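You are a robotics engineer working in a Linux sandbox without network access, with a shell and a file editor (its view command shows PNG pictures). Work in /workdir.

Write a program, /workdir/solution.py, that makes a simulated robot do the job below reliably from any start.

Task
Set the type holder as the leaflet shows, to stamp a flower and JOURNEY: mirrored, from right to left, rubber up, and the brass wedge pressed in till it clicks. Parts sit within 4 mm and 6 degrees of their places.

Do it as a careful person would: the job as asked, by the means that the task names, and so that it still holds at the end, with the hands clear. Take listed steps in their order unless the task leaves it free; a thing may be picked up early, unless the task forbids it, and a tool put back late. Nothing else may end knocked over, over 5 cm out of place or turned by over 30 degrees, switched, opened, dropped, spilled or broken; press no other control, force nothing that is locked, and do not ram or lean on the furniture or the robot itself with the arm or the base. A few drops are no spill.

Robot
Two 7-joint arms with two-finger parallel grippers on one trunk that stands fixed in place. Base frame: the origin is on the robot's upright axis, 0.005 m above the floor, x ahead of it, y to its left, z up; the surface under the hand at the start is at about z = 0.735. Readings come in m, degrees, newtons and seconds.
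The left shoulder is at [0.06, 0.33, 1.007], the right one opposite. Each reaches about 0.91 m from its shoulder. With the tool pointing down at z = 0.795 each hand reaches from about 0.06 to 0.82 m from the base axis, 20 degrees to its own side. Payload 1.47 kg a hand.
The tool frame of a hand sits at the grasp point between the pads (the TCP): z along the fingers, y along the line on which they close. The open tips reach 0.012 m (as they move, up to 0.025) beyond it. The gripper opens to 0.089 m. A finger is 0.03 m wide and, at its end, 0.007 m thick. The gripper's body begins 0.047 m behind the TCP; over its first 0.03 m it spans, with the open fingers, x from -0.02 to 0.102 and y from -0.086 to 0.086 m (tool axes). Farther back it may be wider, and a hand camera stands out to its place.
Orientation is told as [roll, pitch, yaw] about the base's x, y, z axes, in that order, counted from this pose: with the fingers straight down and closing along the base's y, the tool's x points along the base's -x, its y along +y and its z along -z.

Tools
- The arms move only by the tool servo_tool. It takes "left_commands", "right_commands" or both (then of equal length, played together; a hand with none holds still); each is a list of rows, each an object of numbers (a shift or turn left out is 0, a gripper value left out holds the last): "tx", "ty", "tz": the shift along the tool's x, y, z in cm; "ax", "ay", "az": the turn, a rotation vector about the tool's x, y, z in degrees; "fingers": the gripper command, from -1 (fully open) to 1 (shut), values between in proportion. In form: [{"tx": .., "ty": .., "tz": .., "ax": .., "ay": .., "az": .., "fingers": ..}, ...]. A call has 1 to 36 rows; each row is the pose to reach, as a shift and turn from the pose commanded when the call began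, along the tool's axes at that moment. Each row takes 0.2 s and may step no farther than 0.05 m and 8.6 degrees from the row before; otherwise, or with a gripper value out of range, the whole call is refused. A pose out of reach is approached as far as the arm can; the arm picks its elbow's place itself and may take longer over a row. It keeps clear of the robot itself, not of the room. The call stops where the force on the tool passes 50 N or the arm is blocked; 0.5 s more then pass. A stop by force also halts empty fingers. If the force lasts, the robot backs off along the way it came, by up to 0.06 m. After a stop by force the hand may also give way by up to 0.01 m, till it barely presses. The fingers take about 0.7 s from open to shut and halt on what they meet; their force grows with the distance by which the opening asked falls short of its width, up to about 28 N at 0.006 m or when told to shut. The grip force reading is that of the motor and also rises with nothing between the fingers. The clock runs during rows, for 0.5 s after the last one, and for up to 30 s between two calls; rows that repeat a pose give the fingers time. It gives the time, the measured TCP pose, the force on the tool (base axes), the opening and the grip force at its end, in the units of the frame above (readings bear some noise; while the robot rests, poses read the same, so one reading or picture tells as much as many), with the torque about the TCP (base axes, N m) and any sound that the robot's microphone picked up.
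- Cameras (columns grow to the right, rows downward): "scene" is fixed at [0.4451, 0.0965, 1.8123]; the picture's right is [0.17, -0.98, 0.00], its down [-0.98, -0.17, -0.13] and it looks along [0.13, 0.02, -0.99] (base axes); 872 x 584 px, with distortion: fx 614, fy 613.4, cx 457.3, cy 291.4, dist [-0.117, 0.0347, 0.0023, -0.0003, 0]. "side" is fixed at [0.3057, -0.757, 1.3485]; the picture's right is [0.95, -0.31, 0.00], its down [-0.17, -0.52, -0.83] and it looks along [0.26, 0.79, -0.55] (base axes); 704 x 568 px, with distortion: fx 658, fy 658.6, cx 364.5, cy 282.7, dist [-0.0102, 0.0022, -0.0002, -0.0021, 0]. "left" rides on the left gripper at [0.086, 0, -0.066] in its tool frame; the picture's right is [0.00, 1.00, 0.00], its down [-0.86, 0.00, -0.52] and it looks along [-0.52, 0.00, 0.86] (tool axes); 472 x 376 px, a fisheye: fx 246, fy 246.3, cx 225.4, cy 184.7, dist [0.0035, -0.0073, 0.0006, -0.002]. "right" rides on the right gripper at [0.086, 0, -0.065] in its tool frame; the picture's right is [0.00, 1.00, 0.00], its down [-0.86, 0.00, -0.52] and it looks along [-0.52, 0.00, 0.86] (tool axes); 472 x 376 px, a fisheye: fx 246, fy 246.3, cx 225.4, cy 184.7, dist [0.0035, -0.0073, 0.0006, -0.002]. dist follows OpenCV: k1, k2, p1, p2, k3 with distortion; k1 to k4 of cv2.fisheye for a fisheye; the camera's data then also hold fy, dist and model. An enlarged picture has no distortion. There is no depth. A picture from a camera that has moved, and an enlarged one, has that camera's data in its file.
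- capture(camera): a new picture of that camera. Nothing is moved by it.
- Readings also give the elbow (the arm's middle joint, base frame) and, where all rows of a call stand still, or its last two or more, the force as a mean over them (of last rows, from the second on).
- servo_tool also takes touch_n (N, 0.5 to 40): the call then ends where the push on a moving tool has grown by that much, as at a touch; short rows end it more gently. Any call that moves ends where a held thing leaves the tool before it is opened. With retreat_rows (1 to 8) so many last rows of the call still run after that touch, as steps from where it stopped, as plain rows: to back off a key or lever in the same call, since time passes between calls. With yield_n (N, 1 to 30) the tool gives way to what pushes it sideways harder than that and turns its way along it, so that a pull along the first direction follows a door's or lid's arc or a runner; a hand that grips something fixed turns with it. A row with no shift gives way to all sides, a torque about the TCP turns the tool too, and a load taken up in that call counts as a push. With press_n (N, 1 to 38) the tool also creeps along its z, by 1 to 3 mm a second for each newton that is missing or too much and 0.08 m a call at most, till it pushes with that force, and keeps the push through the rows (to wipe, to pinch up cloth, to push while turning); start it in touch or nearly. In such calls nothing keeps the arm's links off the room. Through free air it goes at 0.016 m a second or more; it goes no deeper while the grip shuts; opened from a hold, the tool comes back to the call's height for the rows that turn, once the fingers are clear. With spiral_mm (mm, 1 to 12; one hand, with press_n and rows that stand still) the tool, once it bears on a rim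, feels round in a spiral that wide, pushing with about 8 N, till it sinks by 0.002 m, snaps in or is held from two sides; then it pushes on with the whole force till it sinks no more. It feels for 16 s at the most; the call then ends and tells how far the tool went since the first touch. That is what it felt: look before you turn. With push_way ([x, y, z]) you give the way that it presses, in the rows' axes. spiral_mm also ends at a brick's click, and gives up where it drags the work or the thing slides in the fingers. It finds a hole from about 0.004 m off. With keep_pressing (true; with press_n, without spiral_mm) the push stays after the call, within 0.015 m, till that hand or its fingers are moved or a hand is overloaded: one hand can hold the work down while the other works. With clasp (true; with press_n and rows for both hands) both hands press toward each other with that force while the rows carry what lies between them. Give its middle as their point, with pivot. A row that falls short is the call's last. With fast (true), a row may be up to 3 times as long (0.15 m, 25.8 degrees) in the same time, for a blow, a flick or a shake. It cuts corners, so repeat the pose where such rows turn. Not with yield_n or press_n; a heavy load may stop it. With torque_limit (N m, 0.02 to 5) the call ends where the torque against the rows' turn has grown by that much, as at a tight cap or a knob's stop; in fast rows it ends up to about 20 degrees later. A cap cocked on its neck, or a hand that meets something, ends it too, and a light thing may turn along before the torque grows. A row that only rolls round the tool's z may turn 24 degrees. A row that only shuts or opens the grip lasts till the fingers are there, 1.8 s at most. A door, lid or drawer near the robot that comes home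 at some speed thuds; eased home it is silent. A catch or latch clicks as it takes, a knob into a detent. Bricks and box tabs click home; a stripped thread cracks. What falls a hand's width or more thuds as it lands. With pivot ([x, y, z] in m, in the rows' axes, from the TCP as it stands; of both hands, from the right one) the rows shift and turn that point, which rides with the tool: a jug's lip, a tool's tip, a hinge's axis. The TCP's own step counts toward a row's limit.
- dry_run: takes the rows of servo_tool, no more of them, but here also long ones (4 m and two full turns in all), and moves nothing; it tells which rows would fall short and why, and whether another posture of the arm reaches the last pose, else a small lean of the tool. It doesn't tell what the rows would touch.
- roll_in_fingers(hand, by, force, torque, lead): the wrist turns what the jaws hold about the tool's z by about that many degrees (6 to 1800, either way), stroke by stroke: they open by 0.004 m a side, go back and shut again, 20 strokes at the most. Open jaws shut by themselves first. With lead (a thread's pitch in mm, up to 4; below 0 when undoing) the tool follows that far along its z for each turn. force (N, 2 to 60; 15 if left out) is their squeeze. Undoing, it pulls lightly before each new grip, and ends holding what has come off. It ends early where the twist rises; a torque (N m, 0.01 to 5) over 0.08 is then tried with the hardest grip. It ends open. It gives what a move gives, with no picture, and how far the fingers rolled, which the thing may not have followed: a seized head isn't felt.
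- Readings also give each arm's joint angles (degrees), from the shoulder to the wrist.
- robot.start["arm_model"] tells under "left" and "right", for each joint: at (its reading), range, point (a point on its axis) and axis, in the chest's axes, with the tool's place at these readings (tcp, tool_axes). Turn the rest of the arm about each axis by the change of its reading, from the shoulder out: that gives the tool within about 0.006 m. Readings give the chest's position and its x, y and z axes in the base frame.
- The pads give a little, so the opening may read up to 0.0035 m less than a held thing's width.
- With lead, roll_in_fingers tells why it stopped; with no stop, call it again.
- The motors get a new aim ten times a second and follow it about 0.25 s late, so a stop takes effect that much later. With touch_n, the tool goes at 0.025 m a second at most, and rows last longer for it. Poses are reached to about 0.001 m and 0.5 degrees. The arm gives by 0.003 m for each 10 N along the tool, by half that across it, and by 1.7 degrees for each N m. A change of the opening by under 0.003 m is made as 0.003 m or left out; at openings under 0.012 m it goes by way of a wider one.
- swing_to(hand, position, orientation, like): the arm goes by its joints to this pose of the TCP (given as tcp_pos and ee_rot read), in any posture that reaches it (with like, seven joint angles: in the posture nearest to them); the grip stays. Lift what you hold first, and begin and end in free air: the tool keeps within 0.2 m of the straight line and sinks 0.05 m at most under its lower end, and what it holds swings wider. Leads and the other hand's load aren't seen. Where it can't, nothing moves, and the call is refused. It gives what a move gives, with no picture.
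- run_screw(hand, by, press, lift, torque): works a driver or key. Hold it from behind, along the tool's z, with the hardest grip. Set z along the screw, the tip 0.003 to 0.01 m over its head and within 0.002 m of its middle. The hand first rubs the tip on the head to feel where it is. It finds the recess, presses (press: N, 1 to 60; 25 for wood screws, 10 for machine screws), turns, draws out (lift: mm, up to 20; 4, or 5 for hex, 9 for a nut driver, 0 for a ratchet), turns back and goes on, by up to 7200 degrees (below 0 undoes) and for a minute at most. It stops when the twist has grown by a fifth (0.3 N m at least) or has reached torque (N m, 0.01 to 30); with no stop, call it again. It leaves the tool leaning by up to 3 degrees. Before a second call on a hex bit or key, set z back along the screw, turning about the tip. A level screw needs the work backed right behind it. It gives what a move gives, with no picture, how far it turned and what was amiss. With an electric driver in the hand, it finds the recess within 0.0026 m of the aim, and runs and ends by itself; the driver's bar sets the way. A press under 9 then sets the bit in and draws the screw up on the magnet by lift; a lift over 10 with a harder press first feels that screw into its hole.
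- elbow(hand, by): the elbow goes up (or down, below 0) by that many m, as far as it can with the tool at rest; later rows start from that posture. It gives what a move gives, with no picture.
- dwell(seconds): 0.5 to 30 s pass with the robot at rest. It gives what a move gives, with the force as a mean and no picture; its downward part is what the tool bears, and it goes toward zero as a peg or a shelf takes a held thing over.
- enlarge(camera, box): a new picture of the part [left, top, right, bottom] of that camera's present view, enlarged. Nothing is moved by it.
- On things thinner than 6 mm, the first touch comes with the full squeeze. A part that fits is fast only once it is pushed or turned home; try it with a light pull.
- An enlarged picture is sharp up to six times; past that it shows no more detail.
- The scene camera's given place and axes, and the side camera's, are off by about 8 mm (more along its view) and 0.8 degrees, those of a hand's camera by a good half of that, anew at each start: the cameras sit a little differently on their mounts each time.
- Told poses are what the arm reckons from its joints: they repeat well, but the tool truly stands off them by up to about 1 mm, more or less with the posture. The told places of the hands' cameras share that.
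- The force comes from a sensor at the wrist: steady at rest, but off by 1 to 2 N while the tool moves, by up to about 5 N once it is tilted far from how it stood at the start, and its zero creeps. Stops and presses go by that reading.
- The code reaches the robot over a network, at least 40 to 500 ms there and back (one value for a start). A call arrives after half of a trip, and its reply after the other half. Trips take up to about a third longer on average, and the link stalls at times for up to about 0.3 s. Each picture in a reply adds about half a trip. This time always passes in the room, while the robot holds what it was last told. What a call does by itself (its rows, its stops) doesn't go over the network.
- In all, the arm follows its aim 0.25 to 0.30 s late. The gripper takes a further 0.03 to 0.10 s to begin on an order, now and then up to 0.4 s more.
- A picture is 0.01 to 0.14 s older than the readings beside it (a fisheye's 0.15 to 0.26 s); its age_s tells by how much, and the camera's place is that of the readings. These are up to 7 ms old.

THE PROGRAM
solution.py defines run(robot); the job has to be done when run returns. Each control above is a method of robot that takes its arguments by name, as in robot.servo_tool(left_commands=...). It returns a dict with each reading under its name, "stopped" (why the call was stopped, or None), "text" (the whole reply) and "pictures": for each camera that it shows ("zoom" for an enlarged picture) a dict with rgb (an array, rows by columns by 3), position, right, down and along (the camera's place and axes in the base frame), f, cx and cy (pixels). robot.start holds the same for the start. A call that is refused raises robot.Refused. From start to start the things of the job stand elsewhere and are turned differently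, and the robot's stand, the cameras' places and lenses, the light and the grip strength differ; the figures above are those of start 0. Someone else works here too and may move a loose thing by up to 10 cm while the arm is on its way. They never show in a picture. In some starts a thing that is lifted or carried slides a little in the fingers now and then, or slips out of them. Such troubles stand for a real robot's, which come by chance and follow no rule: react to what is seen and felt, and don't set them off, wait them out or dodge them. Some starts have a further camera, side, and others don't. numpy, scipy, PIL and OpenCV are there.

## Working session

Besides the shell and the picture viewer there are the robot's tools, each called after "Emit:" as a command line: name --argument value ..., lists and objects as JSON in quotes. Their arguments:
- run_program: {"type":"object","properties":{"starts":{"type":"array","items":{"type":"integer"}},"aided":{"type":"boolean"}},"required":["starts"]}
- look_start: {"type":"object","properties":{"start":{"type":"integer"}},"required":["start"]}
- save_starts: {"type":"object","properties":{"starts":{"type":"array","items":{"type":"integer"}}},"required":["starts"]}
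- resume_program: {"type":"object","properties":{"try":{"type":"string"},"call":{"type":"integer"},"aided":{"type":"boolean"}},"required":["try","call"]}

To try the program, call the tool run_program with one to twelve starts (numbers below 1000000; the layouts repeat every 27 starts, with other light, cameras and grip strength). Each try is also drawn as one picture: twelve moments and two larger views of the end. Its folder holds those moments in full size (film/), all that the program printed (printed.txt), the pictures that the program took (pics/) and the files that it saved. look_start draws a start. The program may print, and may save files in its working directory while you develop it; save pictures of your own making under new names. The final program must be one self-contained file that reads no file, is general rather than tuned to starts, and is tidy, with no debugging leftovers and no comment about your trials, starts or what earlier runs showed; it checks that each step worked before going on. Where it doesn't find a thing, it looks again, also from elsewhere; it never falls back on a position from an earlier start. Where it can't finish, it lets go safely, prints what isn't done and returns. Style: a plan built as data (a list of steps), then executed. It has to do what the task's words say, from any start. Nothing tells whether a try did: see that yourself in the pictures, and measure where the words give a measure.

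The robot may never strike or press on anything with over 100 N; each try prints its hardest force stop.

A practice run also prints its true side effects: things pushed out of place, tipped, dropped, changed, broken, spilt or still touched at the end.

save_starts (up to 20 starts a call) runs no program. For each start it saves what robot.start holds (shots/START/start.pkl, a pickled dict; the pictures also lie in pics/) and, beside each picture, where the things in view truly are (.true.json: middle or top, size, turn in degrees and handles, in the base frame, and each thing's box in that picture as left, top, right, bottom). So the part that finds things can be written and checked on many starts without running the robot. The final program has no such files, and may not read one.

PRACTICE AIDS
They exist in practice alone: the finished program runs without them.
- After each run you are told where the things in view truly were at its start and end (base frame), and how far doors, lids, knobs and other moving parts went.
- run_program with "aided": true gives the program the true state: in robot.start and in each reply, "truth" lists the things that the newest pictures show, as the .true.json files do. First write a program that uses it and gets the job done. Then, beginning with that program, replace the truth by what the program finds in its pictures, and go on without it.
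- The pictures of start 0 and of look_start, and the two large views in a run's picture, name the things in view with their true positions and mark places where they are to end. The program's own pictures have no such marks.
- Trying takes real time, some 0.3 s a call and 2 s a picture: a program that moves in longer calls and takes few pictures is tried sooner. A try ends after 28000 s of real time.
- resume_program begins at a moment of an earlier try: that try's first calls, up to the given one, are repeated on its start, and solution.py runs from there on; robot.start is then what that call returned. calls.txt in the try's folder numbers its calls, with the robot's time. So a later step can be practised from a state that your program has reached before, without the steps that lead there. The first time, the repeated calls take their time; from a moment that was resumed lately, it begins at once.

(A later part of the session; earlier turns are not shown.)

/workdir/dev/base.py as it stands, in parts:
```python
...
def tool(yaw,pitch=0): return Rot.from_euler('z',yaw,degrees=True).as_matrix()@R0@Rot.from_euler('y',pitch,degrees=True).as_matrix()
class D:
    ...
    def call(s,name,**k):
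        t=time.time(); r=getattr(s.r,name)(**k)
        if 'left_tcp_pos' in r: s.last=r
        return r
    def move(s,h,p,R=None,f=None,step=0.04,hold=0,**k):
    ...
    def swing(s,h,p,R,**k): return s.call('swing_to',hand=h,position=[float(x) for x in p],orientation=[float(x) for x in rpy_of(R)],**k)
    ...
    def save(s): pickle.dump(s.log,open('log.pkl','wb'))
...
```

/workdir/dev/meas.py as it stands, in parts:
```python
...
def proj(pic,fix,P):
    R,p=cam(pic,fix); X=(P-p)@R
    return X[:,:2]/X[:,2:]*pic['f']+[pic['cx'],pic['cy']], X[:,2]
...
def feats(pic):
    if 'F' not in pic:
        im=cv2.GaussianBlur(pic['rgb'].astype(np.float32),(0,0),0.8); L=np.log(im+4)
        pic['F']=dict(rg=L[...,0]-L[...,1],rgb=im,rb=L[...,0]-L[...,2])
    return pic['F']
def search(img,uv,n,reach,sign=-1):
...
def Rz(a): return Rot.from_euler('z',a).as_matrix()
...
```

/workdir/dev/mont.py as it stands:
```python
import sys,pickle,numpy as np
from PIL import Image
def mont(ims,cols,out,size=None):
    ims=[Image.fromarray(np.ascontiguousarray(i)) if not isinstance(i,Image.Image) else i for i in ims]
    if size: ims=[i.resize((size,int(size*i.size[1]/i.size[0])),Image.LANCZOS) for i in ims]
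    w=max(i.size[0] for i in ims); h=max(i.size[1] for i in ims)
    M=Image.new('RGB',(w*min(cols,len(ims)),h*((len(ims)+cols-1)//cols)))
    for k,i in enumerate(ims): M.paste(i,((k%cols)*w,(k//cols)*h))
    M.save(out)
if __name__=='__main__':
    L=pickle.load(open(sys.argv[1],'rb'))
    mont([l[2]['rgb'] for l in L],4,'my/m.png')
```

View /workdir/my/m.png

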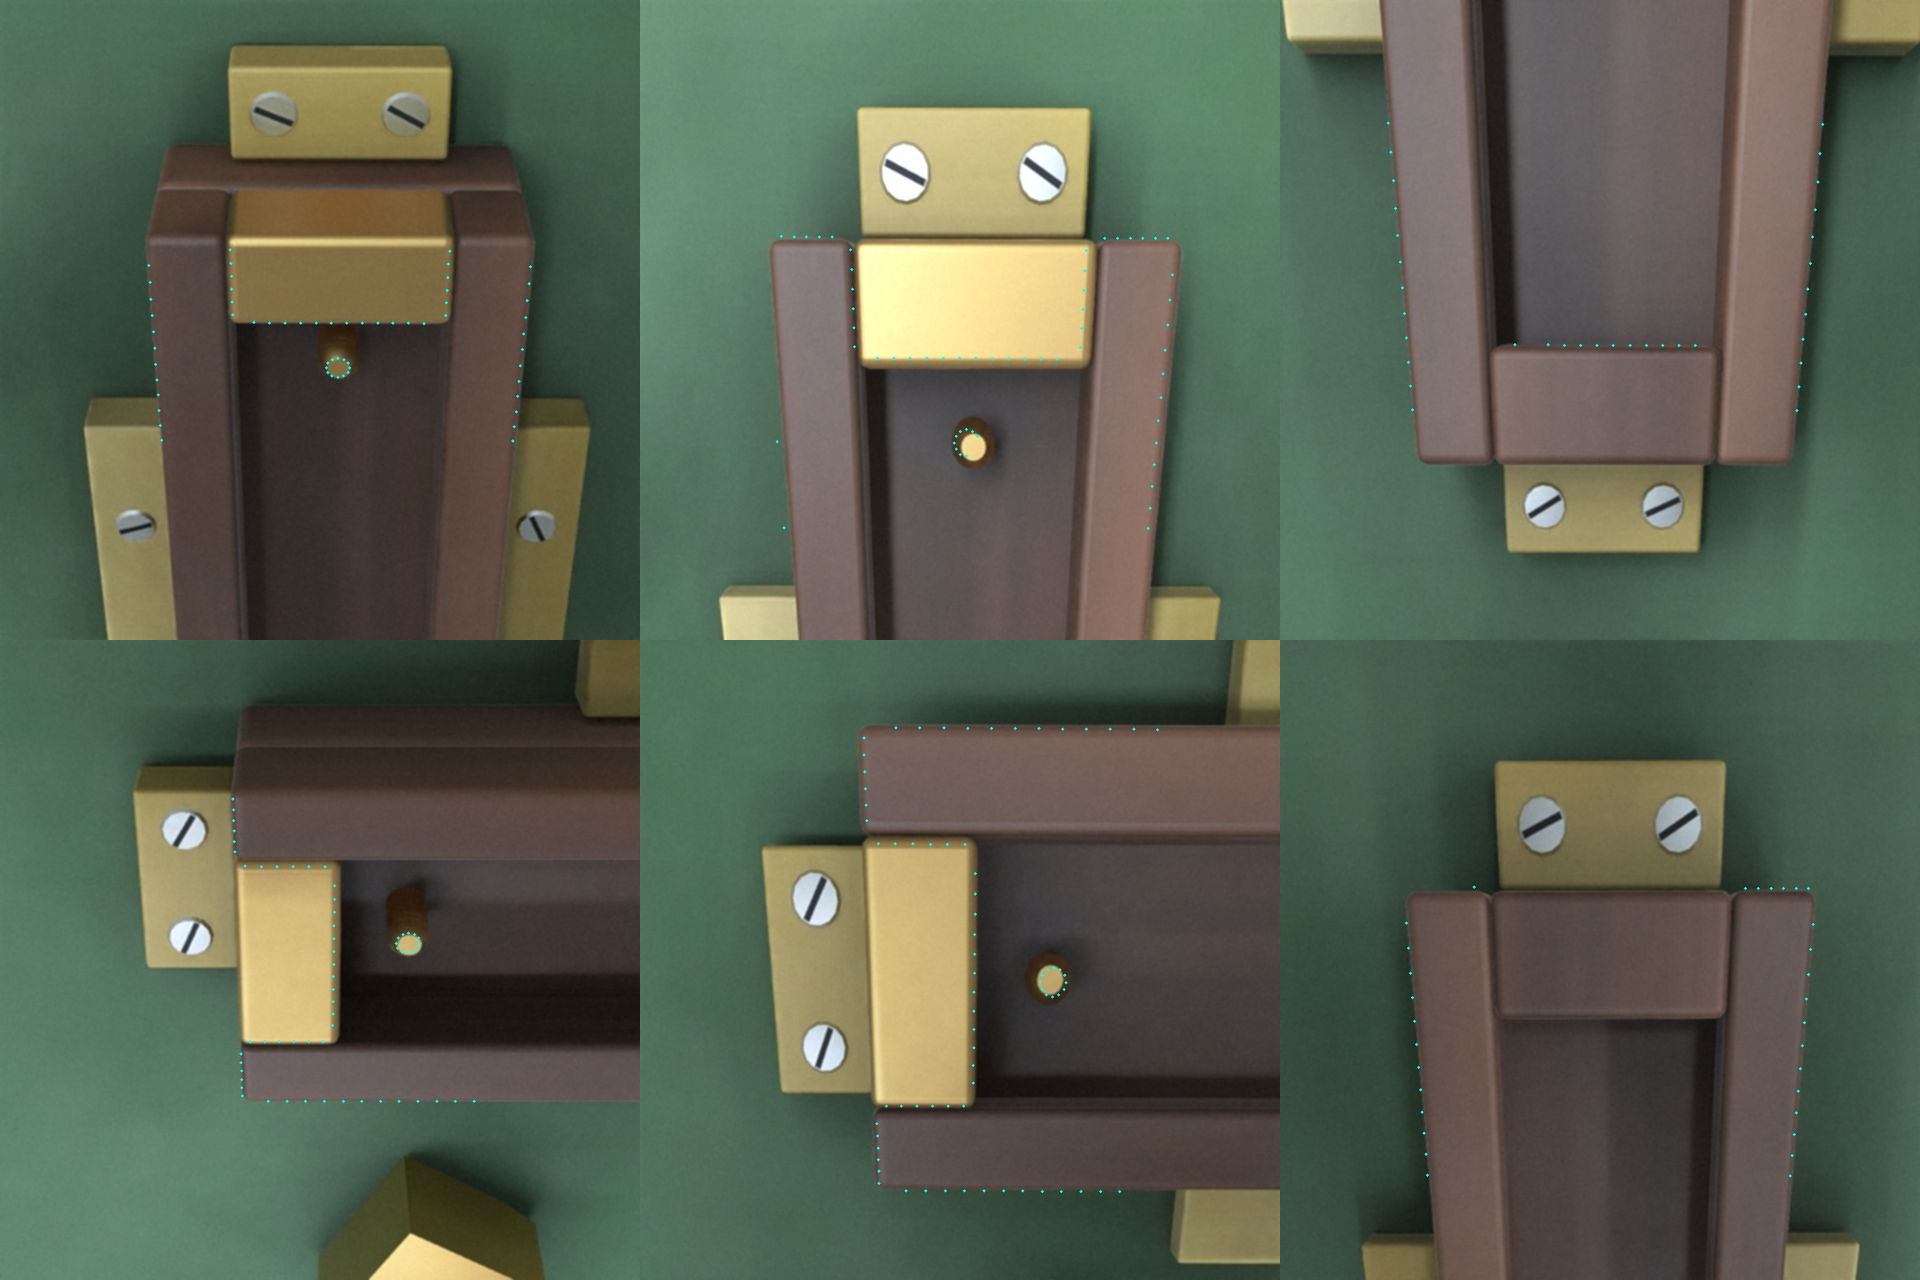

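```bash
cd /workdir; cat > dev/m3.py <<'EOF'
import json,glob,numpy as np
from scipy.optimize import linprog
rows=[]
for s in range(20):
    T={}
    for f in glob.glob(f'shots/{s}/pics/*.true.json'):
        for t in json.load(open(f))['things']: T[t['name']]=t
    for k,t in T.items():
        if k=='leaflet': continue
        for i,v in enumerate(t['size']):
            key=(k,i) if not('block' in k and i>0) else ('block',i)
            rows.append((s,key,v*1000))
keys=sorted({r[1] for r in rows}); n=20+len(keys)
A=[];b=[]
for s,k,v in rows:
    r=np.zeros(n); r[s]=1; r[20+keys.index(k)]=1
    A+=[r,-r]; b+=[np.log(v+.5),-np.log(v-.5)]
e=np.zeros((1,n)); e[0,20+keys.index(('block',1))]=1
for j,k in enumerate(keys):
    c=np.zeros(n); c[20+j]=1
    lo=linprog(c,A,b,e,[np.log(24)],bounds=(None,None)); hi=linprog(-c,A,b,e,[np.log(24)],bounds=(None,None))
    print(k,lo.status,np.exp(lo.fun).round(2) if lo.status==0 else '',np.exp(-hi.fun).round(2) if hi.status==0 else '')
for j in (0,19):
    c=np.zeros(n); c[j]=1
    lo=linprog(c,A,b,e,[np.log(24)],bounds=(None,None)); hi=linprog(-c,A,b,e,[np.log(24)],bounds=(None,None)); print(j,np.exp(lo.fun),np.exp(-hi.fun))
EOF
python3 dev/m3.py
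cat > dev/m4.py <<'EOF'
from meas import *
x,names,L=pickle.load(open('my/m1.pkl','rb'))
fix=np.load('my/fix19.npy'); s=0.982; PX=25
ims=[]; out={}
for k,name in enumerate(names):
    px,py,pz,a,w=x[9+5*k:14+5*k]; acc=[]
    for tag,pic in L:
        if not tag.startswith(name+' top'): continue
        # the block's top rectangle fixes this view's offset, turn and distance
        v=np.array([px,py,0.7427+0.0246,a,w]); d=0.024*s
        def rect(v):
            o=[]
            for t in np.linspace(-.8,.8,15):
                for e in(-1,1): o+=[(e*v[4]/2,t*d/2,0,e,0,0),(t*v[4]/2,e*d/2,0,0,e,0)]
            o=np.array(o); return o[:,:3]@Rz(v[3]).T+v[:3],o[:,3:]@Rz(v[3]).T
        for reach in (14,6,3,3):
            P,N=rect(v); uv,_=proj(pic,fix,P); n=proj(pic,fix,P+N*1e-4)[0]-uv; n/=np.linalg.norm(n,axis=1)[:,None]
            F=feats(pic); f=np.clip(F['rg']-np.median(F['rg'][:15]),0,0.45)
            o,q=search(f if reach>3 else F['rgb'],uv,n,reach); tg=uv+n*o[:,None]
            r=least_squares(lambda v:((proj(pic,fix,rect(v)[0])[0]-tg)*n).sum(1),v,loss='soft_l1',x_scale=1e-3); v=r.x
        g=(np.arange(28*PX)+.5)/PX-14
        X,Y=np.meshgrid(g,-g); P=np.c_[X.ravel()*s/1000,Y.ravel()*s/1000,np.full(X.size,0.0024)]@Rz(v[3]).T+v[:3]
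        uv=proj(pic,fix,P)[0].reshape(28*PX,28*PX,2).astype(np.float32)
        im=cv2.remap(pic['rgb'],uv[...,0],uv[...,1],cv2.INTER_CUBIC); ims.append(im)
        I=cv2.GaussianBlur(im.astype(np.float32),(0,0),1.5); acc.append(np.log(I[...,0]+4)-np.log(I[...,1]+4))
        print(name,'w',round(v[4]*1000/s,2),'z',round((v[2]-0.7427)*1000/s,2),np.median(np.abs(r.fun)).round(2))
    f=np.mean(acc,0); red=np.median(f[f>0.55]); wood=np.median(f[(f>0.05)&(f<0.35)])
    m=(f>(red+wood)/2).astype(np.uint8)
    cs,_=cv2.findContours(m,cv2.RETR_CCOMP,cv2.CHAIN_APPROX_NONE)
    out[name]=(m,[c for c in cs if len(c)>60])
pickle.dump(out,open('my/glyph_masks.pkl','wb'))
mont(ims,8,'my/m.png',240)
EOF
python3 dev/m4.py
```

```text
('block', 1) 0 24.0 24.0
('block', 2) 0 27.69 27.92
('brass wedge', 0) 0 15.21 15.5
('brass wedge', 1) 0 23.8 24.2
('brass wedge', 2) 0 23.02 23.21
('flower type block', 0) 0 23.8 24.2
('letter e type block', 0) 0 15.69 15.99
('letter j type block', 0) 0 14.23 14.5
('letter n type block', 0) 0 21.06 21.3
('letter o type block', 0) 0 22.31 22.79
('letter r type block', 0) 0 18.16 18.5
('letter u type block', 0) 0 19.54 19.8
('letter y type block', 0) 0 17.0 17.14
('type holder', 0) 0 192.86 194.45
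('type holder', 1) 0 41.71 42.38
('type holder', 2) 0 23.02 23.21
0 0.9624999999999998 0.9722085049946378
19 0.9791666666666667 0.9877638410745525
flower type block w 23.13 z 28.47 0.09
flower type block w 23.99 z 24.36 0.05
letter j type block w 14.43 z 24.68 0.05
letter j type block w 14.43 z 24.02 0.06
letter o type block w 22.56 z 24.44 0.07
letter o type block w 22.58 z 24.17 0.06
letter u type block w 19.7 z 23.98 0.08
letter u type block w 19.68 z 24.11 0.07
letter r type block w 18.27 z 24.0 0.05
letter n type block w 21.13 z 24.12 0.06
letter n type block w 21.11 z 24.32 0.07
letter e type block w 15.86 z 24.28 0.06
letter e type block w 15.86 z 24.24 0.07
letter y type block w 17.13 z 24.23 0.06
letter y type block w 16.38 z 28.65 0.09
```

View /workdir/my/m.png

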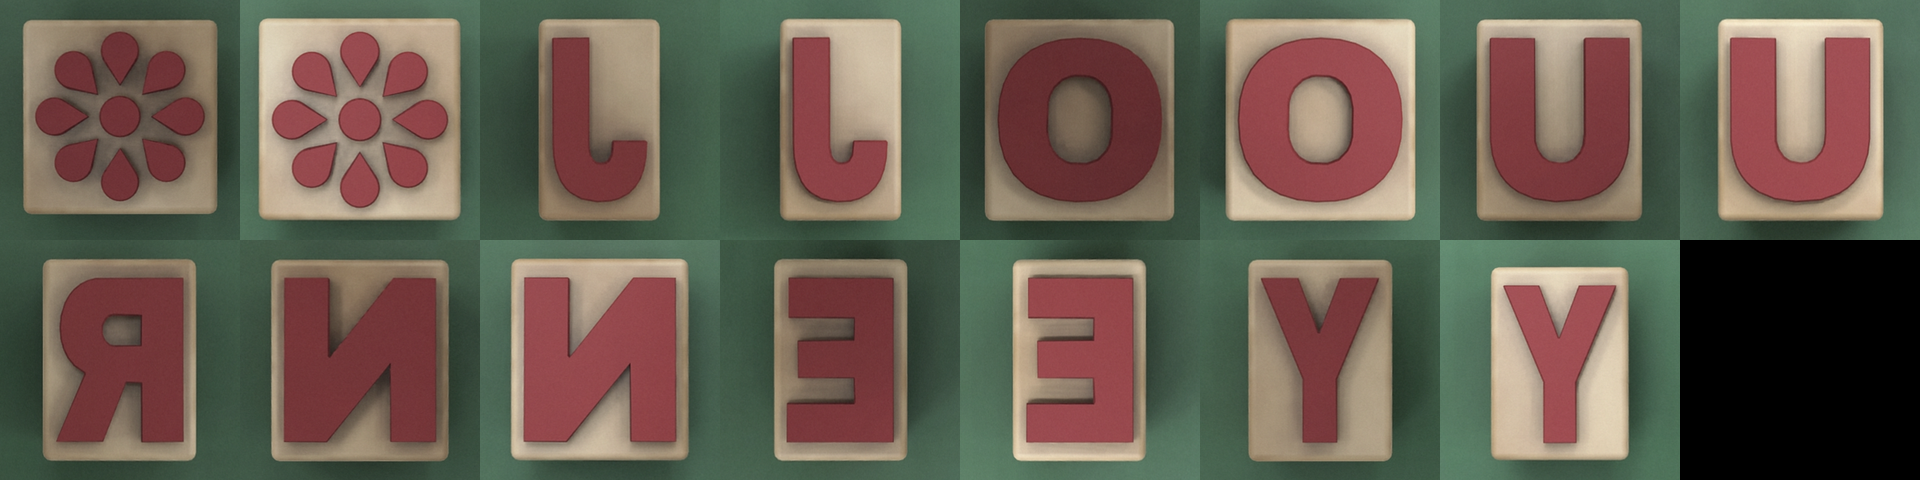

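```bash
cd /workdir; sed -i 's/for reach in (14,6,3,3)/for reach in (30,14,6,3,3)/' dev/m4.py; python3 dev/m4.py | grep -i "flower\| y "
cat > dev/m5.py <<'EOF'
from meas import *
M=pickle.load(open('my/glyph_masks.pkl','rb')); PX=25
G={}
for name,(m,cs) in M.items():
    key='flower' if 'flower' in name else name[7].upper()
    m=m.astype(np.float32)
    if key in 'ON': m=(m+m[::-1,::-1])/2
    if key in 'UY': m=(m+m[:,::-1])/2 if abs(m-m[:,::-1]).mean()<0.006 else m
    print(key,abs(m-m[:,::-1]).mean().round(4),abs(m-m[::-1,::-1]).mean().round(4), abs(m-m.T).mean().round(4))
    big=cv2.resize(cv2.GaussianBlur(m,(0,0),0.8),None,fx=4,fy=4,interpolation=cv2.INTER_LINEAR)>0.5
    cs,hi=cv2.findContours(big.astype(np.uint8),cv2.RETR_CCOMP,cv2.CHAIN_APPROX_NONE)
    G[key]=[]
    for c,h in zip(cs,hi[0]):
        if len(c)<200: continue
        p=cv2.approxPolyDP(c,7,True)[:,0].astype(float)
        p=np.c_[(p[:,0]+.5)/100-14,14-(p[:,1]+.5)/100]
        area=0.5*np.sum(p[:,0]*np.roll(p[:,1],-1)-p[:,1]*np.roll(p[:,0],-1))
        if (area>0)!=(h[3]<0): p=p[::-1]
        G[key].append(p.round(2)); print('  ',len(p),p.round(2).tolist() if key!='flower' else (p.mean(0).round(2),np.hypot(*p.T).min().round(2),np.hypot(*p.T).max().round(2),abs(area).round(2)))
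pickle.dump(G,open('my/glyphs.pkl','wb'))
print(G['flower'][4].tolist()); print([g.tolist() for g in G['flower'] if g.mean(0)[0]>6])
EOF
python3 dev/m5.py
```

```text
flower type block w 24.0 z 24.27 0.06
flower type block w 23.99 z 24.36 0.05
letter y type block w 17.13 z 24.22 0.05
letter y type block w 17.11 z 23.66 0.05
flower 0.0025 0.0029 0.003
   15 (array([ 0.08, -8.  ]), np.float64(3.93), np.float64(10.24), np.float64(19.11))
   16 (array([ 5.46, -5.48]), np.float64(3.9), np.float64(10.25), np.float64(19.33))
   15 (array([-5.59, -5.64]), np.float64(3.9), np.float64(10.25), np.float64(19.26))
   14 (array([7.98, 0.06]), np.float64(3.9), np.float64(10.24), np.float64(19.44))
   16 (array([-7.73,  0.05]), np.float64(3.9), np.float64(10.24), np.float64(19.35))
   17 (array([ 0.03, -0.09]), np.float64(2.48), np.float64(2.52), np.float64(19.13))
   16 (array([-5.83,  5.64]), np.float64(3.9), np.float64(10.25), np.float64(19.22))
   16 (array([5.39, 5.47]), np.float64(3.92), np.float64(10.26), np.float64(19.51))
   14 (array([0.07, 7.95]), np.float64(3.89), np.float64(10.24), np.float64(19.33))
J 0.1351 0.1639 0.2161
   30 [[-5.38, 9.54], [-5.51, 9.46], [-5.56, 9.16], [-5.52, -3.36], [-5.24, -5.52], [-4.7, -6.94], [-4.12, -7.91], [-3.54, -8.48], [-2.14, -9.26], [-0.36, -9.59], [1.2, -9.52], [2.14, -9.26], [3.55, -8.48], [4.07, -7.94], [4.66, -7.07], [5.16, -5.84], [5.4, -4.68], [5.5, -2.61], [5.24, -2.41], [1.69, -2.41], [1.45, -2.68], [1.28, -4.07], [0.9, -4.68], [0.39, -4.93], [-0.12, -4.93], [-0.69, -4.62], [-1.01, -4.04], [-1.2, -2.66], [-1.24, 9.43], [-1.37, 9.59]]
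O 0.0019 0.0 0.034
   32 [[2.2, 9.41], [0.12, 9.57], [-1.78, 9.48], [-3.2, 9.22], [-4.64, 8.74], [-6.12, 7.92], [-7.2, 7.02], [-8.2, 5.74], [-8.93, 4.26], [-9.46, 2.18], [-9.59, 0.06], [-9.46, -2.16], [-8.96, -4.12], [-8.14, -5.8], [-7.22, -6.96], [-5.82, -8.11], [-4.24, -8.89], [-2.2, -9.41], [-0.12, -9.57], [2.14, -9.43], [4.2, -8.91], [5.73, -8.18], [7.18, -7.04], [8.2, -5.75], [8.93, -4.25], [9.45, -2.18], [9.59, 0.03], [9.41, 2.4], [8.8, 4.56], [7.8, 6.32], [6.18, 7.88], [4.48, 8.8]]
   22 [[-0.81, 5.01], [0.98, 4.96], [1.62, 4.77], [2.16, 4.44], [3.0, 3.56], [3.36, 2.85], [3.68, 1.27], [3.62, -1.8], [3.39, -2.82], [2.96, -3.61], [2.14, -4.46], [0.81, -5.0], [-0.98, -4.96], [-1.62, -4.77], [-2.16, -4.43], [-2.99, -3.57], [-3.36, -2.84], [-3.69, -1.27], [-3.62, 1.8], [-3.38, 2.81], [-2.96, 3.62], [-2.13, 4.46]]
U 0.0 0.1299 0.1797
   34 [[-8.02, 9.52], [-8.14, 9.04], [-8.14, -2.48], [-7.82, -4.39], [-7.4, -5.62], [-6.84, -6.61], [-5.62, -7.91], [-4.59, -8.59], [-2.84, -9.25], [-0.79, -9.54], [0.56, -9.56], [2.84, -9.25], [4.59, -8.59], [5.62, -7.91], [6.43, -7.12], [7.07, -6.25], [7.52, -5.3], [7.95, -3.86], [8.14, -2.48], [8.07, 9.46], [7.34, 9.56], [3.09, 9.54], [2.89, 9.38], [2.77, -2.48], [2.43, -3.52], [1.7, -4.43], [1.02, -4.8], [-0.11, -4.96], [-1.04, -4.8], [-1.7, -4.43], [-2.43, -3.52], [-2.77, -2.48], [-2.89, 9.38], [-3.09, 9.54]]
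R 0.1029 0.1393 0.2372
   28 [[7.3, 9.52], [6.16, 9.59], [-2.84, 9.56], [-3.86, 9.26], [-4.51, 8.94], [-5.26, 8.36], [-5.88, 7.66], [-6.42, 6.7], [-6.92, 5.12], [-7.04, 3.84], [-6.92, 2.4], [-6.62, 1.34], [-6.1, 0.26], [-5.38, -0.68], [-4.28, -1.46], [-4.2, -1.76], [-7.14, -8.77], [-7.32, -9.48], [-2.02, -9.46], [0.56, -3.06], [0.85, -2.68], [2.23, -2.72], [2.45, -2.93], [2.54, -9.46], [2.68, -9.56], [7.2, -9.52], [7.34, -9.43], [7.4, 8.88]]
   13 [[-1.48, 4.82], [-0.71, 5.16], [2.2, 5.12], [2.34, 5.04], [2.45, 4.8], [2.36, 1.81], [2.2, 1.72], [0.16, 1.68], [-0.84, 1.72], [-1.3, 1.91], [-1.72, 2.34], [-2.01, 3.09], [-1.96, 3.99]]
N 0.0807 0.0 0.1682
   20 [[-8.74, 9.52], [-8.84, 9.25], [-8.78, -9.46], [-6.2, -9.57], [-3.86, -9.52], [2.72, -1.4], [3.43, -0.7], [3.52, -1.39], [3.61, -9.46], [3.8, -9.56], [8.74, -9.52], [8.84, -9.25], [8.78, 9.46], [6.2, 9.57], [3.86, 9.52], [-2.72, 1.4], [-3.43, 0.7], [-3.52, 1.39], [-3.62, 9.46], [-3.8, 9.56]]
E 0.0836 0.0855 0.3163
   27 [[-5.93, 9.52], [-5.99, 5.04], [-5.9, 4.94], [1.44, 4.85], [1.61, 4.68], [1.56, 2.8], [1.38, 2.4], [-3.68, 2.31], [-4.88, 2.19], [-4.96, 2.04], [-4.86, -1.98], [-4.76, -2.07], [1.38, -2.12], [1.56, -2.32], [1.61, -4.43], [1.52, -4.82], [1.23, -4.96], [-6.06, -5.06], [-6.2, -5.25], [-6.18, -9.46], [-6.08, -9.56], [5.59, -9.59], [6.16, -9.52], [6.24, 1.88], [6.16, 9.44], [5.91, 9.56], [-5.28, 9.59]]
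Y 0.0 0.1752 0.2121
   16 [[-6.74, 9.54], [-6.82, 9.4], [-2.04, -2.16], [-1.96, -9.5], [-1.81, -9.59], [1.85, -9.59], [1.99, -9.3], [2.04, -2.16], [6.3, 8.04], [6.8, 9.48], [6.5, 9.59], [2.46, 9.5], [0.1, 3.56], [-0.1, 3.56], [-2.46, 9.5], [-4.57, 9.59]]
[[-10.24, 0.28], [-10.15, -0.63], [-9.68, -1.51], [-8.94, -2.07], [-8.28, -2.27], [-7.52, -2.27], [-6.74, -1.98], [-4.06, -0.22], [-3.89, -0.03], [-4.02, 0.19], [-6.66, 1.95], [-7.32, 2.23], [-7.84, 2.31], [-8.86, 2.11], [-9.38, 1.8], [-10.02, 0.98]]
[[[3.89, 0.06], [4.02, -0.19], [6.74, -1.98], [7.73, -2.32], [8.68, -2.2], [9.3, -1.88], [9.94, -1.14], [10.24, -0.31], [10.16, 0.68], [9.72, 1.51], [9.07, 2.03], [8.24, 2.31], [7.41, 2.28], [6.61, 1.95]]]
```

```bash
cd /workdir; cat dev/base.py > solution.py; cat >> solution.py <<'EOF'
def run(robot):
    d=D(robot)
    h='right'
    d.swing('left',[0.3,0.55,1.0],tool(90),like=[-40,0,0,130,0,50,50])
    d.move(h,[0.5,-0.1,0.9],tool(-90))
    T={t['name']:t for t in robot.start['truth']}
    H=np.array(T['type holder']['centre']); hy=T['type holder']['yaw']
    ax=np.array([np.cos(np.radians(hy)),np.sin(np.radians(hy)),0]); R=tool(hy)
    c=H-ax*0.08+[0,0,0.011]; p0=c+[0,0,0.05]-R[:,0]*0.04
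    d.move(h,p0+[0,0,0.03],R,f=0)
    def shot(tag):
        z=d.call('enlarge',camera=h,box=[175,100,275,200])['pictures']['zoom']
        d.log.append((tag,h,z,None,{k:v for k,v in d.last.items() if k!='pictures'}))
    for name,off in (('up',[0,0,0.03]),('+x',[0.04,0,0]),('-x',[-0.04,0,0]),('+y',[0,0.04,0]),('-y',[0,-0.04,0]),('+x2',[0.002,0,0]),('-x2',[-0.002,0,0]),('+y2',[0,0.002,0]),('-y2',[0,-0.002,0])):
        d.move(h,p0+off,R); r=d.move(h,p0,R)
        print(name,'err',((np.array(r[h+'_tcp_pos'])-p0)*1000).round(1),r[h+'_ee_rot'])
        shot(name+' 0')
        r=d.call('dwell',seconds=0.5); shot(name+' 1')
        print('   ',((np.array(r[h+'_tcp_pos'])-p0)*1000).round(1),r[h+'_ee_rot'])
        for k in range(2):
            r=d.move(h,p0,R,hold=1)
            print('    again',((np.array(r[h+'_tcp_pos'])-p0)*1000).round(1),r[h+'_ee_rot'])
        shot(name+' 2')
    for by in (-0.03,0.06):
        r=d.call('elbow',hand=h,by=by); print(r[h+'_joint angles']); d.call('dwell',seconds=0.5); shot('elbow')
    for k in range(12):
        r=d.call('servo_tool',right_commands=[dict(ty=0.02 if k<6 else -0.02)]); print(((np.array(r[h+'_tcp_pos'])-p0)*1000).round(1),r[h+'_ee_rot'])
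    d.save()
EOF
```

```text
(no output)
```

Emit:
run_program --starts '[19]' --aided true

```text
start 19: the program ran to its end; ended at 71 s after 93 calls; force stops 0; side effects: none; picture: runs/007_start19/film.png
truly, at the start (base frame, m): flower type block middle [0.436, 0.045, 0.756], turned 6.0 degrees; letter j type block middle [0.652, -0.078, 0.756], turned 95.0 degrees; letter o type block middle [0.445, -0.085, 0.756], turned 121.0 degrees; letter u type block middle [0.543, -0.237, 0.756], turned 58.0 degrees; letter r type block middle [0.665, -0.15, 0.756], turned 112.0 degrees; letter n type block middle [0.399, -0.184, 0.756], turned 5.0 degrees; letter e type block middle [0.67, -0.239, 0.756], turned -102.0 degrees; letter y type block middle [0.515, 0.143, 0.756], turned 8.0 degrees; brass wedge middle [0.506, -0.022, 0.75], turned -128.0 degrees; type holder middle [0.563, -0.099, 0.754], turned -96.0 degrees; leaflet middle [0.843, -0.058, 0.871], turned -88.0 degrees
truly, at the end (base frame, m): flower type block middle [0.436, 0.045, 0.756], turned 6.0 degrees; letter j type block middle [0.652, -0.078, 0.756], turned 95.0 degrees; letter o type block middle [0.445, -0.085, 0.756], turned 121.0 degrees; letter u type block middle [0.543, -0.237, 0.756], turned 58.0 degrees; letter r type block middle [0.665, -0.15, 0.756], turned 112.0 degrees; letter n type block middle [0.399, -0.184, 0.756], turned 5.0 degrees; letter e type block middle [0.67, -0.239, 0.756], turned -102.0 degrees; letter y type block middle [0.515, 0.143, 0.756], turned 8.0 degrees; brass wedge middle [0.506, -0.022, 0.75], turned -128.0 degrees; type holder middle [0.563, -0.099, 0.754], turned -96.0 degrees; leaflet middle [0.843, -0.058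, 0.871], turned -88.0 degrees
up err [-0.4 -0.5 -0.2] [0.0, -0.2, -95.8]
    [-0.7 -0.4 -0.2] [0.0, -0.2, -95.8]
    again [ 0.3  0.3 -0.2] [0.0, -0.2, -96.3]
    again [-0.1 -0.4 -0.2] [0.0, 0.3, -95.7]
+x err [-0.5 -1.2 -0.4] [0.2, 0.4, -95.8]
    [-0.1 -0.3 -0.5] [0.0, 0.3, -95.7]
    again [0.2 0.1 0.7] [0.0, -0.2, -96.3]
    again [ 0.1 -0.1 -0.4] [0.0, -0.2, -96.2]
-x err [0.3 0.9 0.1] [-0.1, -0.1, -95.8]
    [0.1 0.8 0.1] [0.0, 0.0, -95.9]
    again [-0.2 -0.2 -0.1] [0.0, 0.0, -95.9]
    again [ 1.  -0.3  0.2] [0.0, 0.0, -95.9]
+y err [-0.8 -0.5 -0.6] [0.0, 0.0, -95.8]
    [-0.5 -0.6 -0.4] [0.0, 0.0, -95.9]
    again [ 0.7  0.4 -0.3] [0.0, 0.0, -95.9]
    again [-0.5 -0.6  0.6] [0.0, 0.0, -95.9]
-y err [ 0.4 -1.8 -0. ] [0.0, 0.0, -95.9]
    [ 0.4 -1.8 -0. ] [0.0, 0.0, -95.9]
    again [-0.3  0.8  0.5] [0.0, 0.0, -95.9]
    again [-0.2  0.7  0.5] [0.0, 0.0, -95.9]
+x2 err [ 1.   0.7 -0. ] [0.0, 0.0, -95.8]
    [ 1.2  0.5 -0. ] [0.0, 0.0, -95.9]
    again [-0.6 -0.9  0.1] [0.1, 0.0, -95.9]
    again [-0.5  0.4 -0. ] [0.0, 0.0, -95.9]
-x2 err [-0.4  0.2  0.3] [0.0, 0.0, -96.4]
    [-0.4  0.1  0.3] [0.0, 0.0, -96.4]
    again [ 0.4 -0.1 -0. ] [0.0, 0.0, -95.8]
    again [-0.7  0.  -0. ] [0.0, 0.0, -95.9]
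+y2 err [-0.1  0.3  0.3] [0.0, 0.0, -96.4]
    [0.  0.3 0.3] [0.0, 0.0, -96.4]
    again [-0.3 -0.6  0.2] [0.0, 0.0, -95.9]
    again [0.9 0.3 0.5] [0.0, 0.0, -95.9]
-y2 err [ 0.7 -0.9  0.4] [0.0, 0.0, -95.9]
    [ 0.7 -1.   0.3] [0.0, 0.0, -95.9]
    again [-0.3  0.8 -0.5] [0.0, 0.0, -96.4]
    again [-0.4 -0.5  0.6] [0.0, 0.0, -95.9]
[77.0, 51.6, -63.0, 98.5, 51.2, 63.6, -86.6]
[52.0, 33.5, -27.8, 101.1, 19.4, 50.4, -68.6]
[ 0.1 -0.4  0.5] [-0.1, -0.1, -95.8]
[ 0.1 -0.4  0.5] [-0.1, -0.1, -95.8]
[ 0.1 -0.4  0.5] [-0.1, -0.1, -95.8]
[ 1.  -0.6  0.4] [-0.1, -0.1, -95.9]
[ 1.  -0.5  0.5] [-0.1, -0.1, -95.8]
[ 1.  -0.5  0.5] [-0.1, -0.1, -95.8]
[ 1.  -0.5  0.5] [-0.1, -0.1, -95.8]
[ 1.  -0.5  0.5] [-0.1, -0.1, -95.8]
[ 1.  -0.6  0.5] [-0.1, -0.1, -95.8]
[-0.2 -0.1  0.5] [-0.1, -0.1, -95.8]
[-0.2 -0.2  0.4] [-0.1, -0.1, -95.8]
[-0.2 -0.3  0.4] [-0.1, -0.1, -95.8]
```

```bash
cd /workdir; cat > dev/m6.py <<'EOF'
from meas import *
L=pickle.load(open('runs/007_start19/log.pkl','rb')); fix=np.load('my/fix19.npy')
def ortho(pic):
    g=(np.arange(400)-200)*1e-4; X,Y=np.meshgrid(g,g)
    P=np.c_[X.ravel()+0.572,Y.ravel()-0.016,np.full(X.size,0.765)]
    uv=proj(pic,fix,P)[0].reshape(400,400,2).astype(np.float32)
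    return cv2.cvtColor(cv2.remap(pic['rgb'],uv[...,0],uv[...,1],cv2.INTER_CUBIC),cv2.COLOR_RGB2GRAY).astype(np.float32)
ref=ortho(L[1][2]); w=cv2.createHanningWindow((400,400),cv2.CV_32F)
for l in L:
    (dx,dy),q=cv2.phaseCorrelate(ref.copy(),ortho(l[2]),w)
    print(l[0].ljust(8),round(dx/10,2),round(dy/10,2),round(q,2),l[2]['age_s'],l[4]['right_joint angles'])
EOF
python3 dev/m6.py
```

```text
up 0     0.41 -0.77 0.93 0.22 [68.5, 41.9, -49.0, 99.9, 37.2, 56.1, -79.4]
up 1     -0.0 -0.0 1.0 0.2 [68.6, 41.8, -49.0, 100.0, 37.2, 56.0, -79.4]
up 2     0.05 -0.1 0.95 0.232 [68.3, 41.6, -48.8, 100.1, 37.5, 55.7, -79.7]
+x 0     -1.46 -0.03 0.91 0.23 [68.7, 41.7, -49.2, 100.5, 38.0, 55.5, -80.0]
+x 1     -0.03 -0.02 0.95 0.2 [68.5, 41.8, -49.1, 100.1, 37.9, 55.8, -79.9]
+x 2     -0.18 -0.03 0.94 0.232 [68.7, 42.1, -49.3, 99.8, 37.5, 56.2, -79.0]
-x 0     -0.93 1.04 0.92 0.215 [68.6, 42.2, -49.3, 99.5, 37.7, 56.4, -79.5]
-x 1     -0.14 0.11 0.95 0.228 [68.7, 42.2, -49.3, 99.6, 37.7, 56.3, -79.5]
-x 2     -0.01 -0.11 0.91 0.227 [68.5, 42.2, -49.2, 99.6, 37.7, 56.3, -79.6]
+y 0     -0.23 -0.95 0.93 0.226 [68.7, 41.9, -49.3, 100.1, 37.7, 55.9, -79.7]
+y 1     0.02 -0.03 0.97 0.206 [68.7, 42.0, -49.3, 100.0, 37.6, 56.0, -79.5]
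+y 2     0.11 -0.17 0.96 0.215 [68.7, 41.8, -49.3, 100.0, 37.5, 56.1, -79.5]
-y 0     0.16 0.14 0.93 0.215 [68.6, 42.0, -49.4, 100.0, 37.7, 56.1, -79.7]
-y 1     0.19 -0.02 0.93 0.218 [68.6, 42.0, -49.4, 100.0, 37.7, 56.1, -79.7]
-y 2     -0.15 -0.19 0.96 0.209 [68.8, 42.0, -49.3, 99.8, 37.6, 56.2, -79.4]
+x2 0    -0.08 -0.12 0.96 0.207 [68.5, 42.1, -49.2, 99.6, 37.6, 56.2, -79.5]
+x2 1    -0.1 -0.19 0.93 0.22 [68.5, 42.1, -49.2, 99.6, 37.6, 56.2, -79.5]
+x2 2    0.03 0.02 0.95 0.219 [68.7, 41.9, -49.2, 100.0, 37.5, 56.0, -79.4]
-x2 0    0.07 -0.24 0.94 0.217 [68.7, 41.9, -49.2, 100.0, 37.6, 56.0, -78.9]
-x2 1    -0.1 -0.19 0.95 0.22 [68.7, 41.9, -49.2, 100.0, 37.6, 56.0, -78.9]
-x2 2    0.12 0.1 0.95 0.219 [68.7, 41.8, -49.1, 100.0, 37.4, 55.9, -79.4]
+y2 0    -0.19 -0.27 0.92 0.217 [68.6, 41.9, -49.1, 99.8, 37.4, 56.1, -78.8]
+y2 1    -0.13 -0.08 0.94 0.23 [68.6, 41.9, -49.1, 99.8, 37.4, 56.1, -78.8]
+y2 2    -0.17 0.01 0.94 0.229 [68.3, 41.9, -48.9, 99.6, 37.3, 56.1, -79.3]
-y2 0    -0.13 -0.25 0.94 0.227 [68.3, 41.8, -48.9, 99.8, 37.3, 56.0, -79.4]
-y2 1    -0.08 -0.18 0.93 0.22 [68.3, 41.8, -48.9, 99.8, 37.3, 56.0, -79.4]
-y2 2    0.08 -0.32 0.95 0.229 [68.4, 41.6, -48.9, 100.0, 37.1, 55.9, -79.3]
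elbow    -0.23 0.05 0.94 0.222 [77.0, 51.6, -62.9, 98.5, 51.1, 63.6, -86.6]
elbow    -0.07 -0.23 0.96 0.205 [52.1, 33.6, -27.9, 101.1, 19.6, 50.4, -68.7]
```

```bash
cd /workdir; python3 - <<'EOF'
import pickle
for s in range(20):
    st=pickle.load(open(f'shots/{s}/start.pkl','rb'))
    print(s,st['left_joint angles'],st['right_joint angles'],st['chest position'],[ (k,round(p['f']),p['rgb'].shape[:2]) for k,p in st['pictures'].items() if k in('left','right')], st['arm_model']['left']['point'][0],st['arm_model']['right']['point'][0])
EOF
python3 - <<'EOF'
import sys; sys.path.insert(0,'/workdir/dev')
from mont import *
ims=[]
for s in (1,2,5,8,9,10,11,15,16,17,18,12):
    st=pickle.load(open(f'/workdir/shots/{s}/start.pkl','rb')); ims.append(st['pictures']['right']['rgb'])
mont(ims,4,'/workdir/my/m.png')
EOF
```

```text
0 [-42.3, -28.1, 29.3, 130.4, 13.8, 74.9, 160.4] [24.6, 6.4, 14.3, 92.5, -1.6, 81.3, -140.9] [-0.0002, 0.0, 1.0071] [('right', 246, (376, 472)), ('left', 246, (376, 472))] [0.06, 0.33, 0.0] [0.06, -0.33, 0.0]
1 [51.7, -16.1, -24.8, 120.0, -6.9, 74.8, -150.4] [-52.2, 30.5, 73.0, 96.1, -30.1, 76.3, -153.8] [-0.0, 0.0002, 1.007] [('right', 246, (376, 472)), ('left', 246, (376, 472))] [0.06, 0.33, 0.0] [0.06, -0.33, 0.0]
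2 [45.0, -27.8, -23.1, 124.8, -10.7, 81.2, -154.0] [38.8, -7.2, -9.4, 113.3, -1.4, 73.8, -150.1] [-0.0, -0.0, 1.0072] [('right', 246, (376, 472)), ('left', 246, (376, 472))] [0.06, 0.33, 0.0] [0.06, -0.33, 0.0]
3 [44.6, -8.2, -15.4, 115.7, -2.3, 72.3, -150.0] [89.9, -33.8, -70.4, 114.7, -32.4, 79.8, -150.4] [-0.0, -0.0, 1.0071] [('right', 246, (376, 472)), ('left', 246, (376, 472))] [0.06, 0.33, 0.0] [0.06, -0.33, 0.0]
4 [43.4, -19.9, -7.8, 117.9, -2.7, 81.8, -143.5] [65.1, -27.7, -38.5, 128.2, -17.4, 74.8, -145.4] [0.0, 0.0001, 1.0069] [('right', 246, (376, 472)), ('left', 246, (376, 472))] [0.06, 0.33, 0.0] [0.06, -0.33, 0.0]
5 [72.0, -26.6, -40.5, 116.7, -17.2, 84.5, -143.8] [-39.8, -14.5, -5.1, 126.4, -1.4, 68.0, 135.8] [0.0001, -0.0002, 1.0069] [('right', 246, (376, 472)), ('left', 246, (376, 472))] [0.06, 0.33, 0.0] [0.06, -0.33, 0.0]
6 [92.6, -37.4, -66.5, 121.8, -34.7, 77.7, -140.5] [65.9, -14.4, -35.9, 117.1, -8.7, 74.8, -146.8] [-0.0, -0.0001, 1.0069] [('right', 246, (376, 472)), ('left', 246, (376, 472))] [0.06, 0.33, 0.0] [0.06, -0.33, 0.0]
7 [82.8, -30.3, -47.2, 115.5, -21.8, 86.6, -138.7] [66.8, -12.9, -37.8, 123.0, -8.5, 67.5, -147.0] [-0.0002, -0.0, 1.0068] [('right', 246, (376, 472)), ('left', 246, (376, 472))] [0.06, 0.33, 0.0] [0.06, -0.33, 0.0]
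8 [5.2, 9.4, 24.9, 98.0, -4.1, 73.5, -149.0] [78.9, -48.8, -57.3, 124.2, -39.3, 88.0, -145.2] [0.0, -0.0, 1.007] [('right', 246, (376, 472)), ('left', 246, (376, 472))] [0.06, 0.33, 0.0] [0.06, -0.33, 0.0]
9 [53.9, -9.4, -24.0, 111.7, -3.9, 76.9, -148.8] [86.4, -42.9, -58.5, 124.7, -35.8, 82.8, -138.6] [0.0001, 0.0, 1.0069] [('right', 246, (376, 472)), ('left', 246, (376, 472))] [0.06, 0.33, 0.0] [0.06, -0.33, 0.0]
10 [51.5, -15.8, -25.0, 122.7, -7.0, 71.8, -150.4] [96.7, -26.5, -62.7, 111.2, -23.6, 82.4, -140.1] [0.0, 0.0001, 1.007] [('right', 246, (376, 472)), ('left', 246, (376, 472))] [0.06, 0.33, 0.0] [0.06, -0.33, 0.0]
11 [50.8, -20.0, -13.8, 119.4, -4.8, 80.1, -141.4] [95.3, -32.6, -68.2, 124.8, -31.8, 71.5, -138.1] [-0.0002, -0.0001, 1.0069] [('right', 246, (376, 472)), ('left', 246, (376, 472))] [0.06, 0.33, 0.0] [0.06, -0.33, 0.0]
12 [10.1, -0.4, 3.2, 115.5, 0.0, 64.9, -166.6] [43.2, -7.6, -13.7, 113.5, -1.9, 74.0, -149.9] [-0.0002, 0.0001, 1.007] [('right', 246, (376, 472)), ('left', 246, (376, 472))] [0.06, 0.33, 0.0] [0.06, -0.33, 0.0]
13 [50.7, -14.8, -23.4, 118.1, -5.9, 75.4, -150.3] [65.6, -22.9, -36.6, 119.2, -13.6, 79.8, -146.2] [-0.0, 0.0, 1.007] [('right', 246, (376, 472)), ('left', 246, (376, 472))] [0.06, 0.33, 0.0] [0.06, -0.33, 0.0]
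14 [56.5, -22.4, -29.4, 117.5, -10.9, 82.4, -149.6] [65.4, -26.1, -38.0, 125.8, -16.3, 75.9, -145.6] [0.0001, 0.0001, 1.0071] [('right', 246, (376, 472)), ('left', 246, (376, 472))] [0.06, 0.33, 0.0] [0.06, -0.33, 0.0]
15 [37.4, -9.2, -10.2, 122.4, -1.7, 66.6, -151.9] [86.1, -42.0, -63.1, 124.1, -37.3, 80.4, -142.4] [-0.0001, 0.0, 1.0069] [('right', 246, (376, 472)), ('left', 246, (376, 472))] [0.06, 0.33, 0.0] [0.06, -0.33, 0.0]
16 [51.7, -16.0, -25.0, 121.4, -7.0, 73.3, -150.4] [88.6, -41.0, -60.0, 124.2, -35.1, 81.1, -137.8] [-0.0001, 0.0, 1.007] [('right', 246, (376, 472)), ('left', 246, (376, 472))] [0.06, 0.33, 0.0] [0.06, -0.33, 0.0]
17 [43.9, -22.0, -9.1, 120.6, -3.4, 81.2, -144.0] [65.8, -16.1, -36.0, 117.4, -9.8, 76.1, -146.7] [-0.0, -0.0001, 1.0071] [('right', 246, (376, 472)), ('left', 246, (376, 472))] [0.06, 0.33, 0.0] [0.06, -0.33, 0.0]
18 [71.7, -27.5, -43.0, 126.1, -18.9, 75.4, -142.9] [65.1, -12.1, -34.7, 115.9, -7.1, 74.2, -147.1] [-0.0, 0.0, 1.007] [('right', 246, (376, 472)), ('left', 246, (376, 472))] [0.06, 0.33, 0.0] [0.06, -0.33, 0.0]
19 [13.2, 4.3, 15.6, 109.6, -1.3, 66.3, -150.7] [76.5, -40.6, -58.0, 129.1, -34.4, 77.8, -145.8] [-0.0001, 0.0001, 1.0071] [('right', 246, (376, 472)), ('left', 246, (376, 472))] [0.06, 0.33, 0.0] [0.06, -0.33, 0.0]
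```

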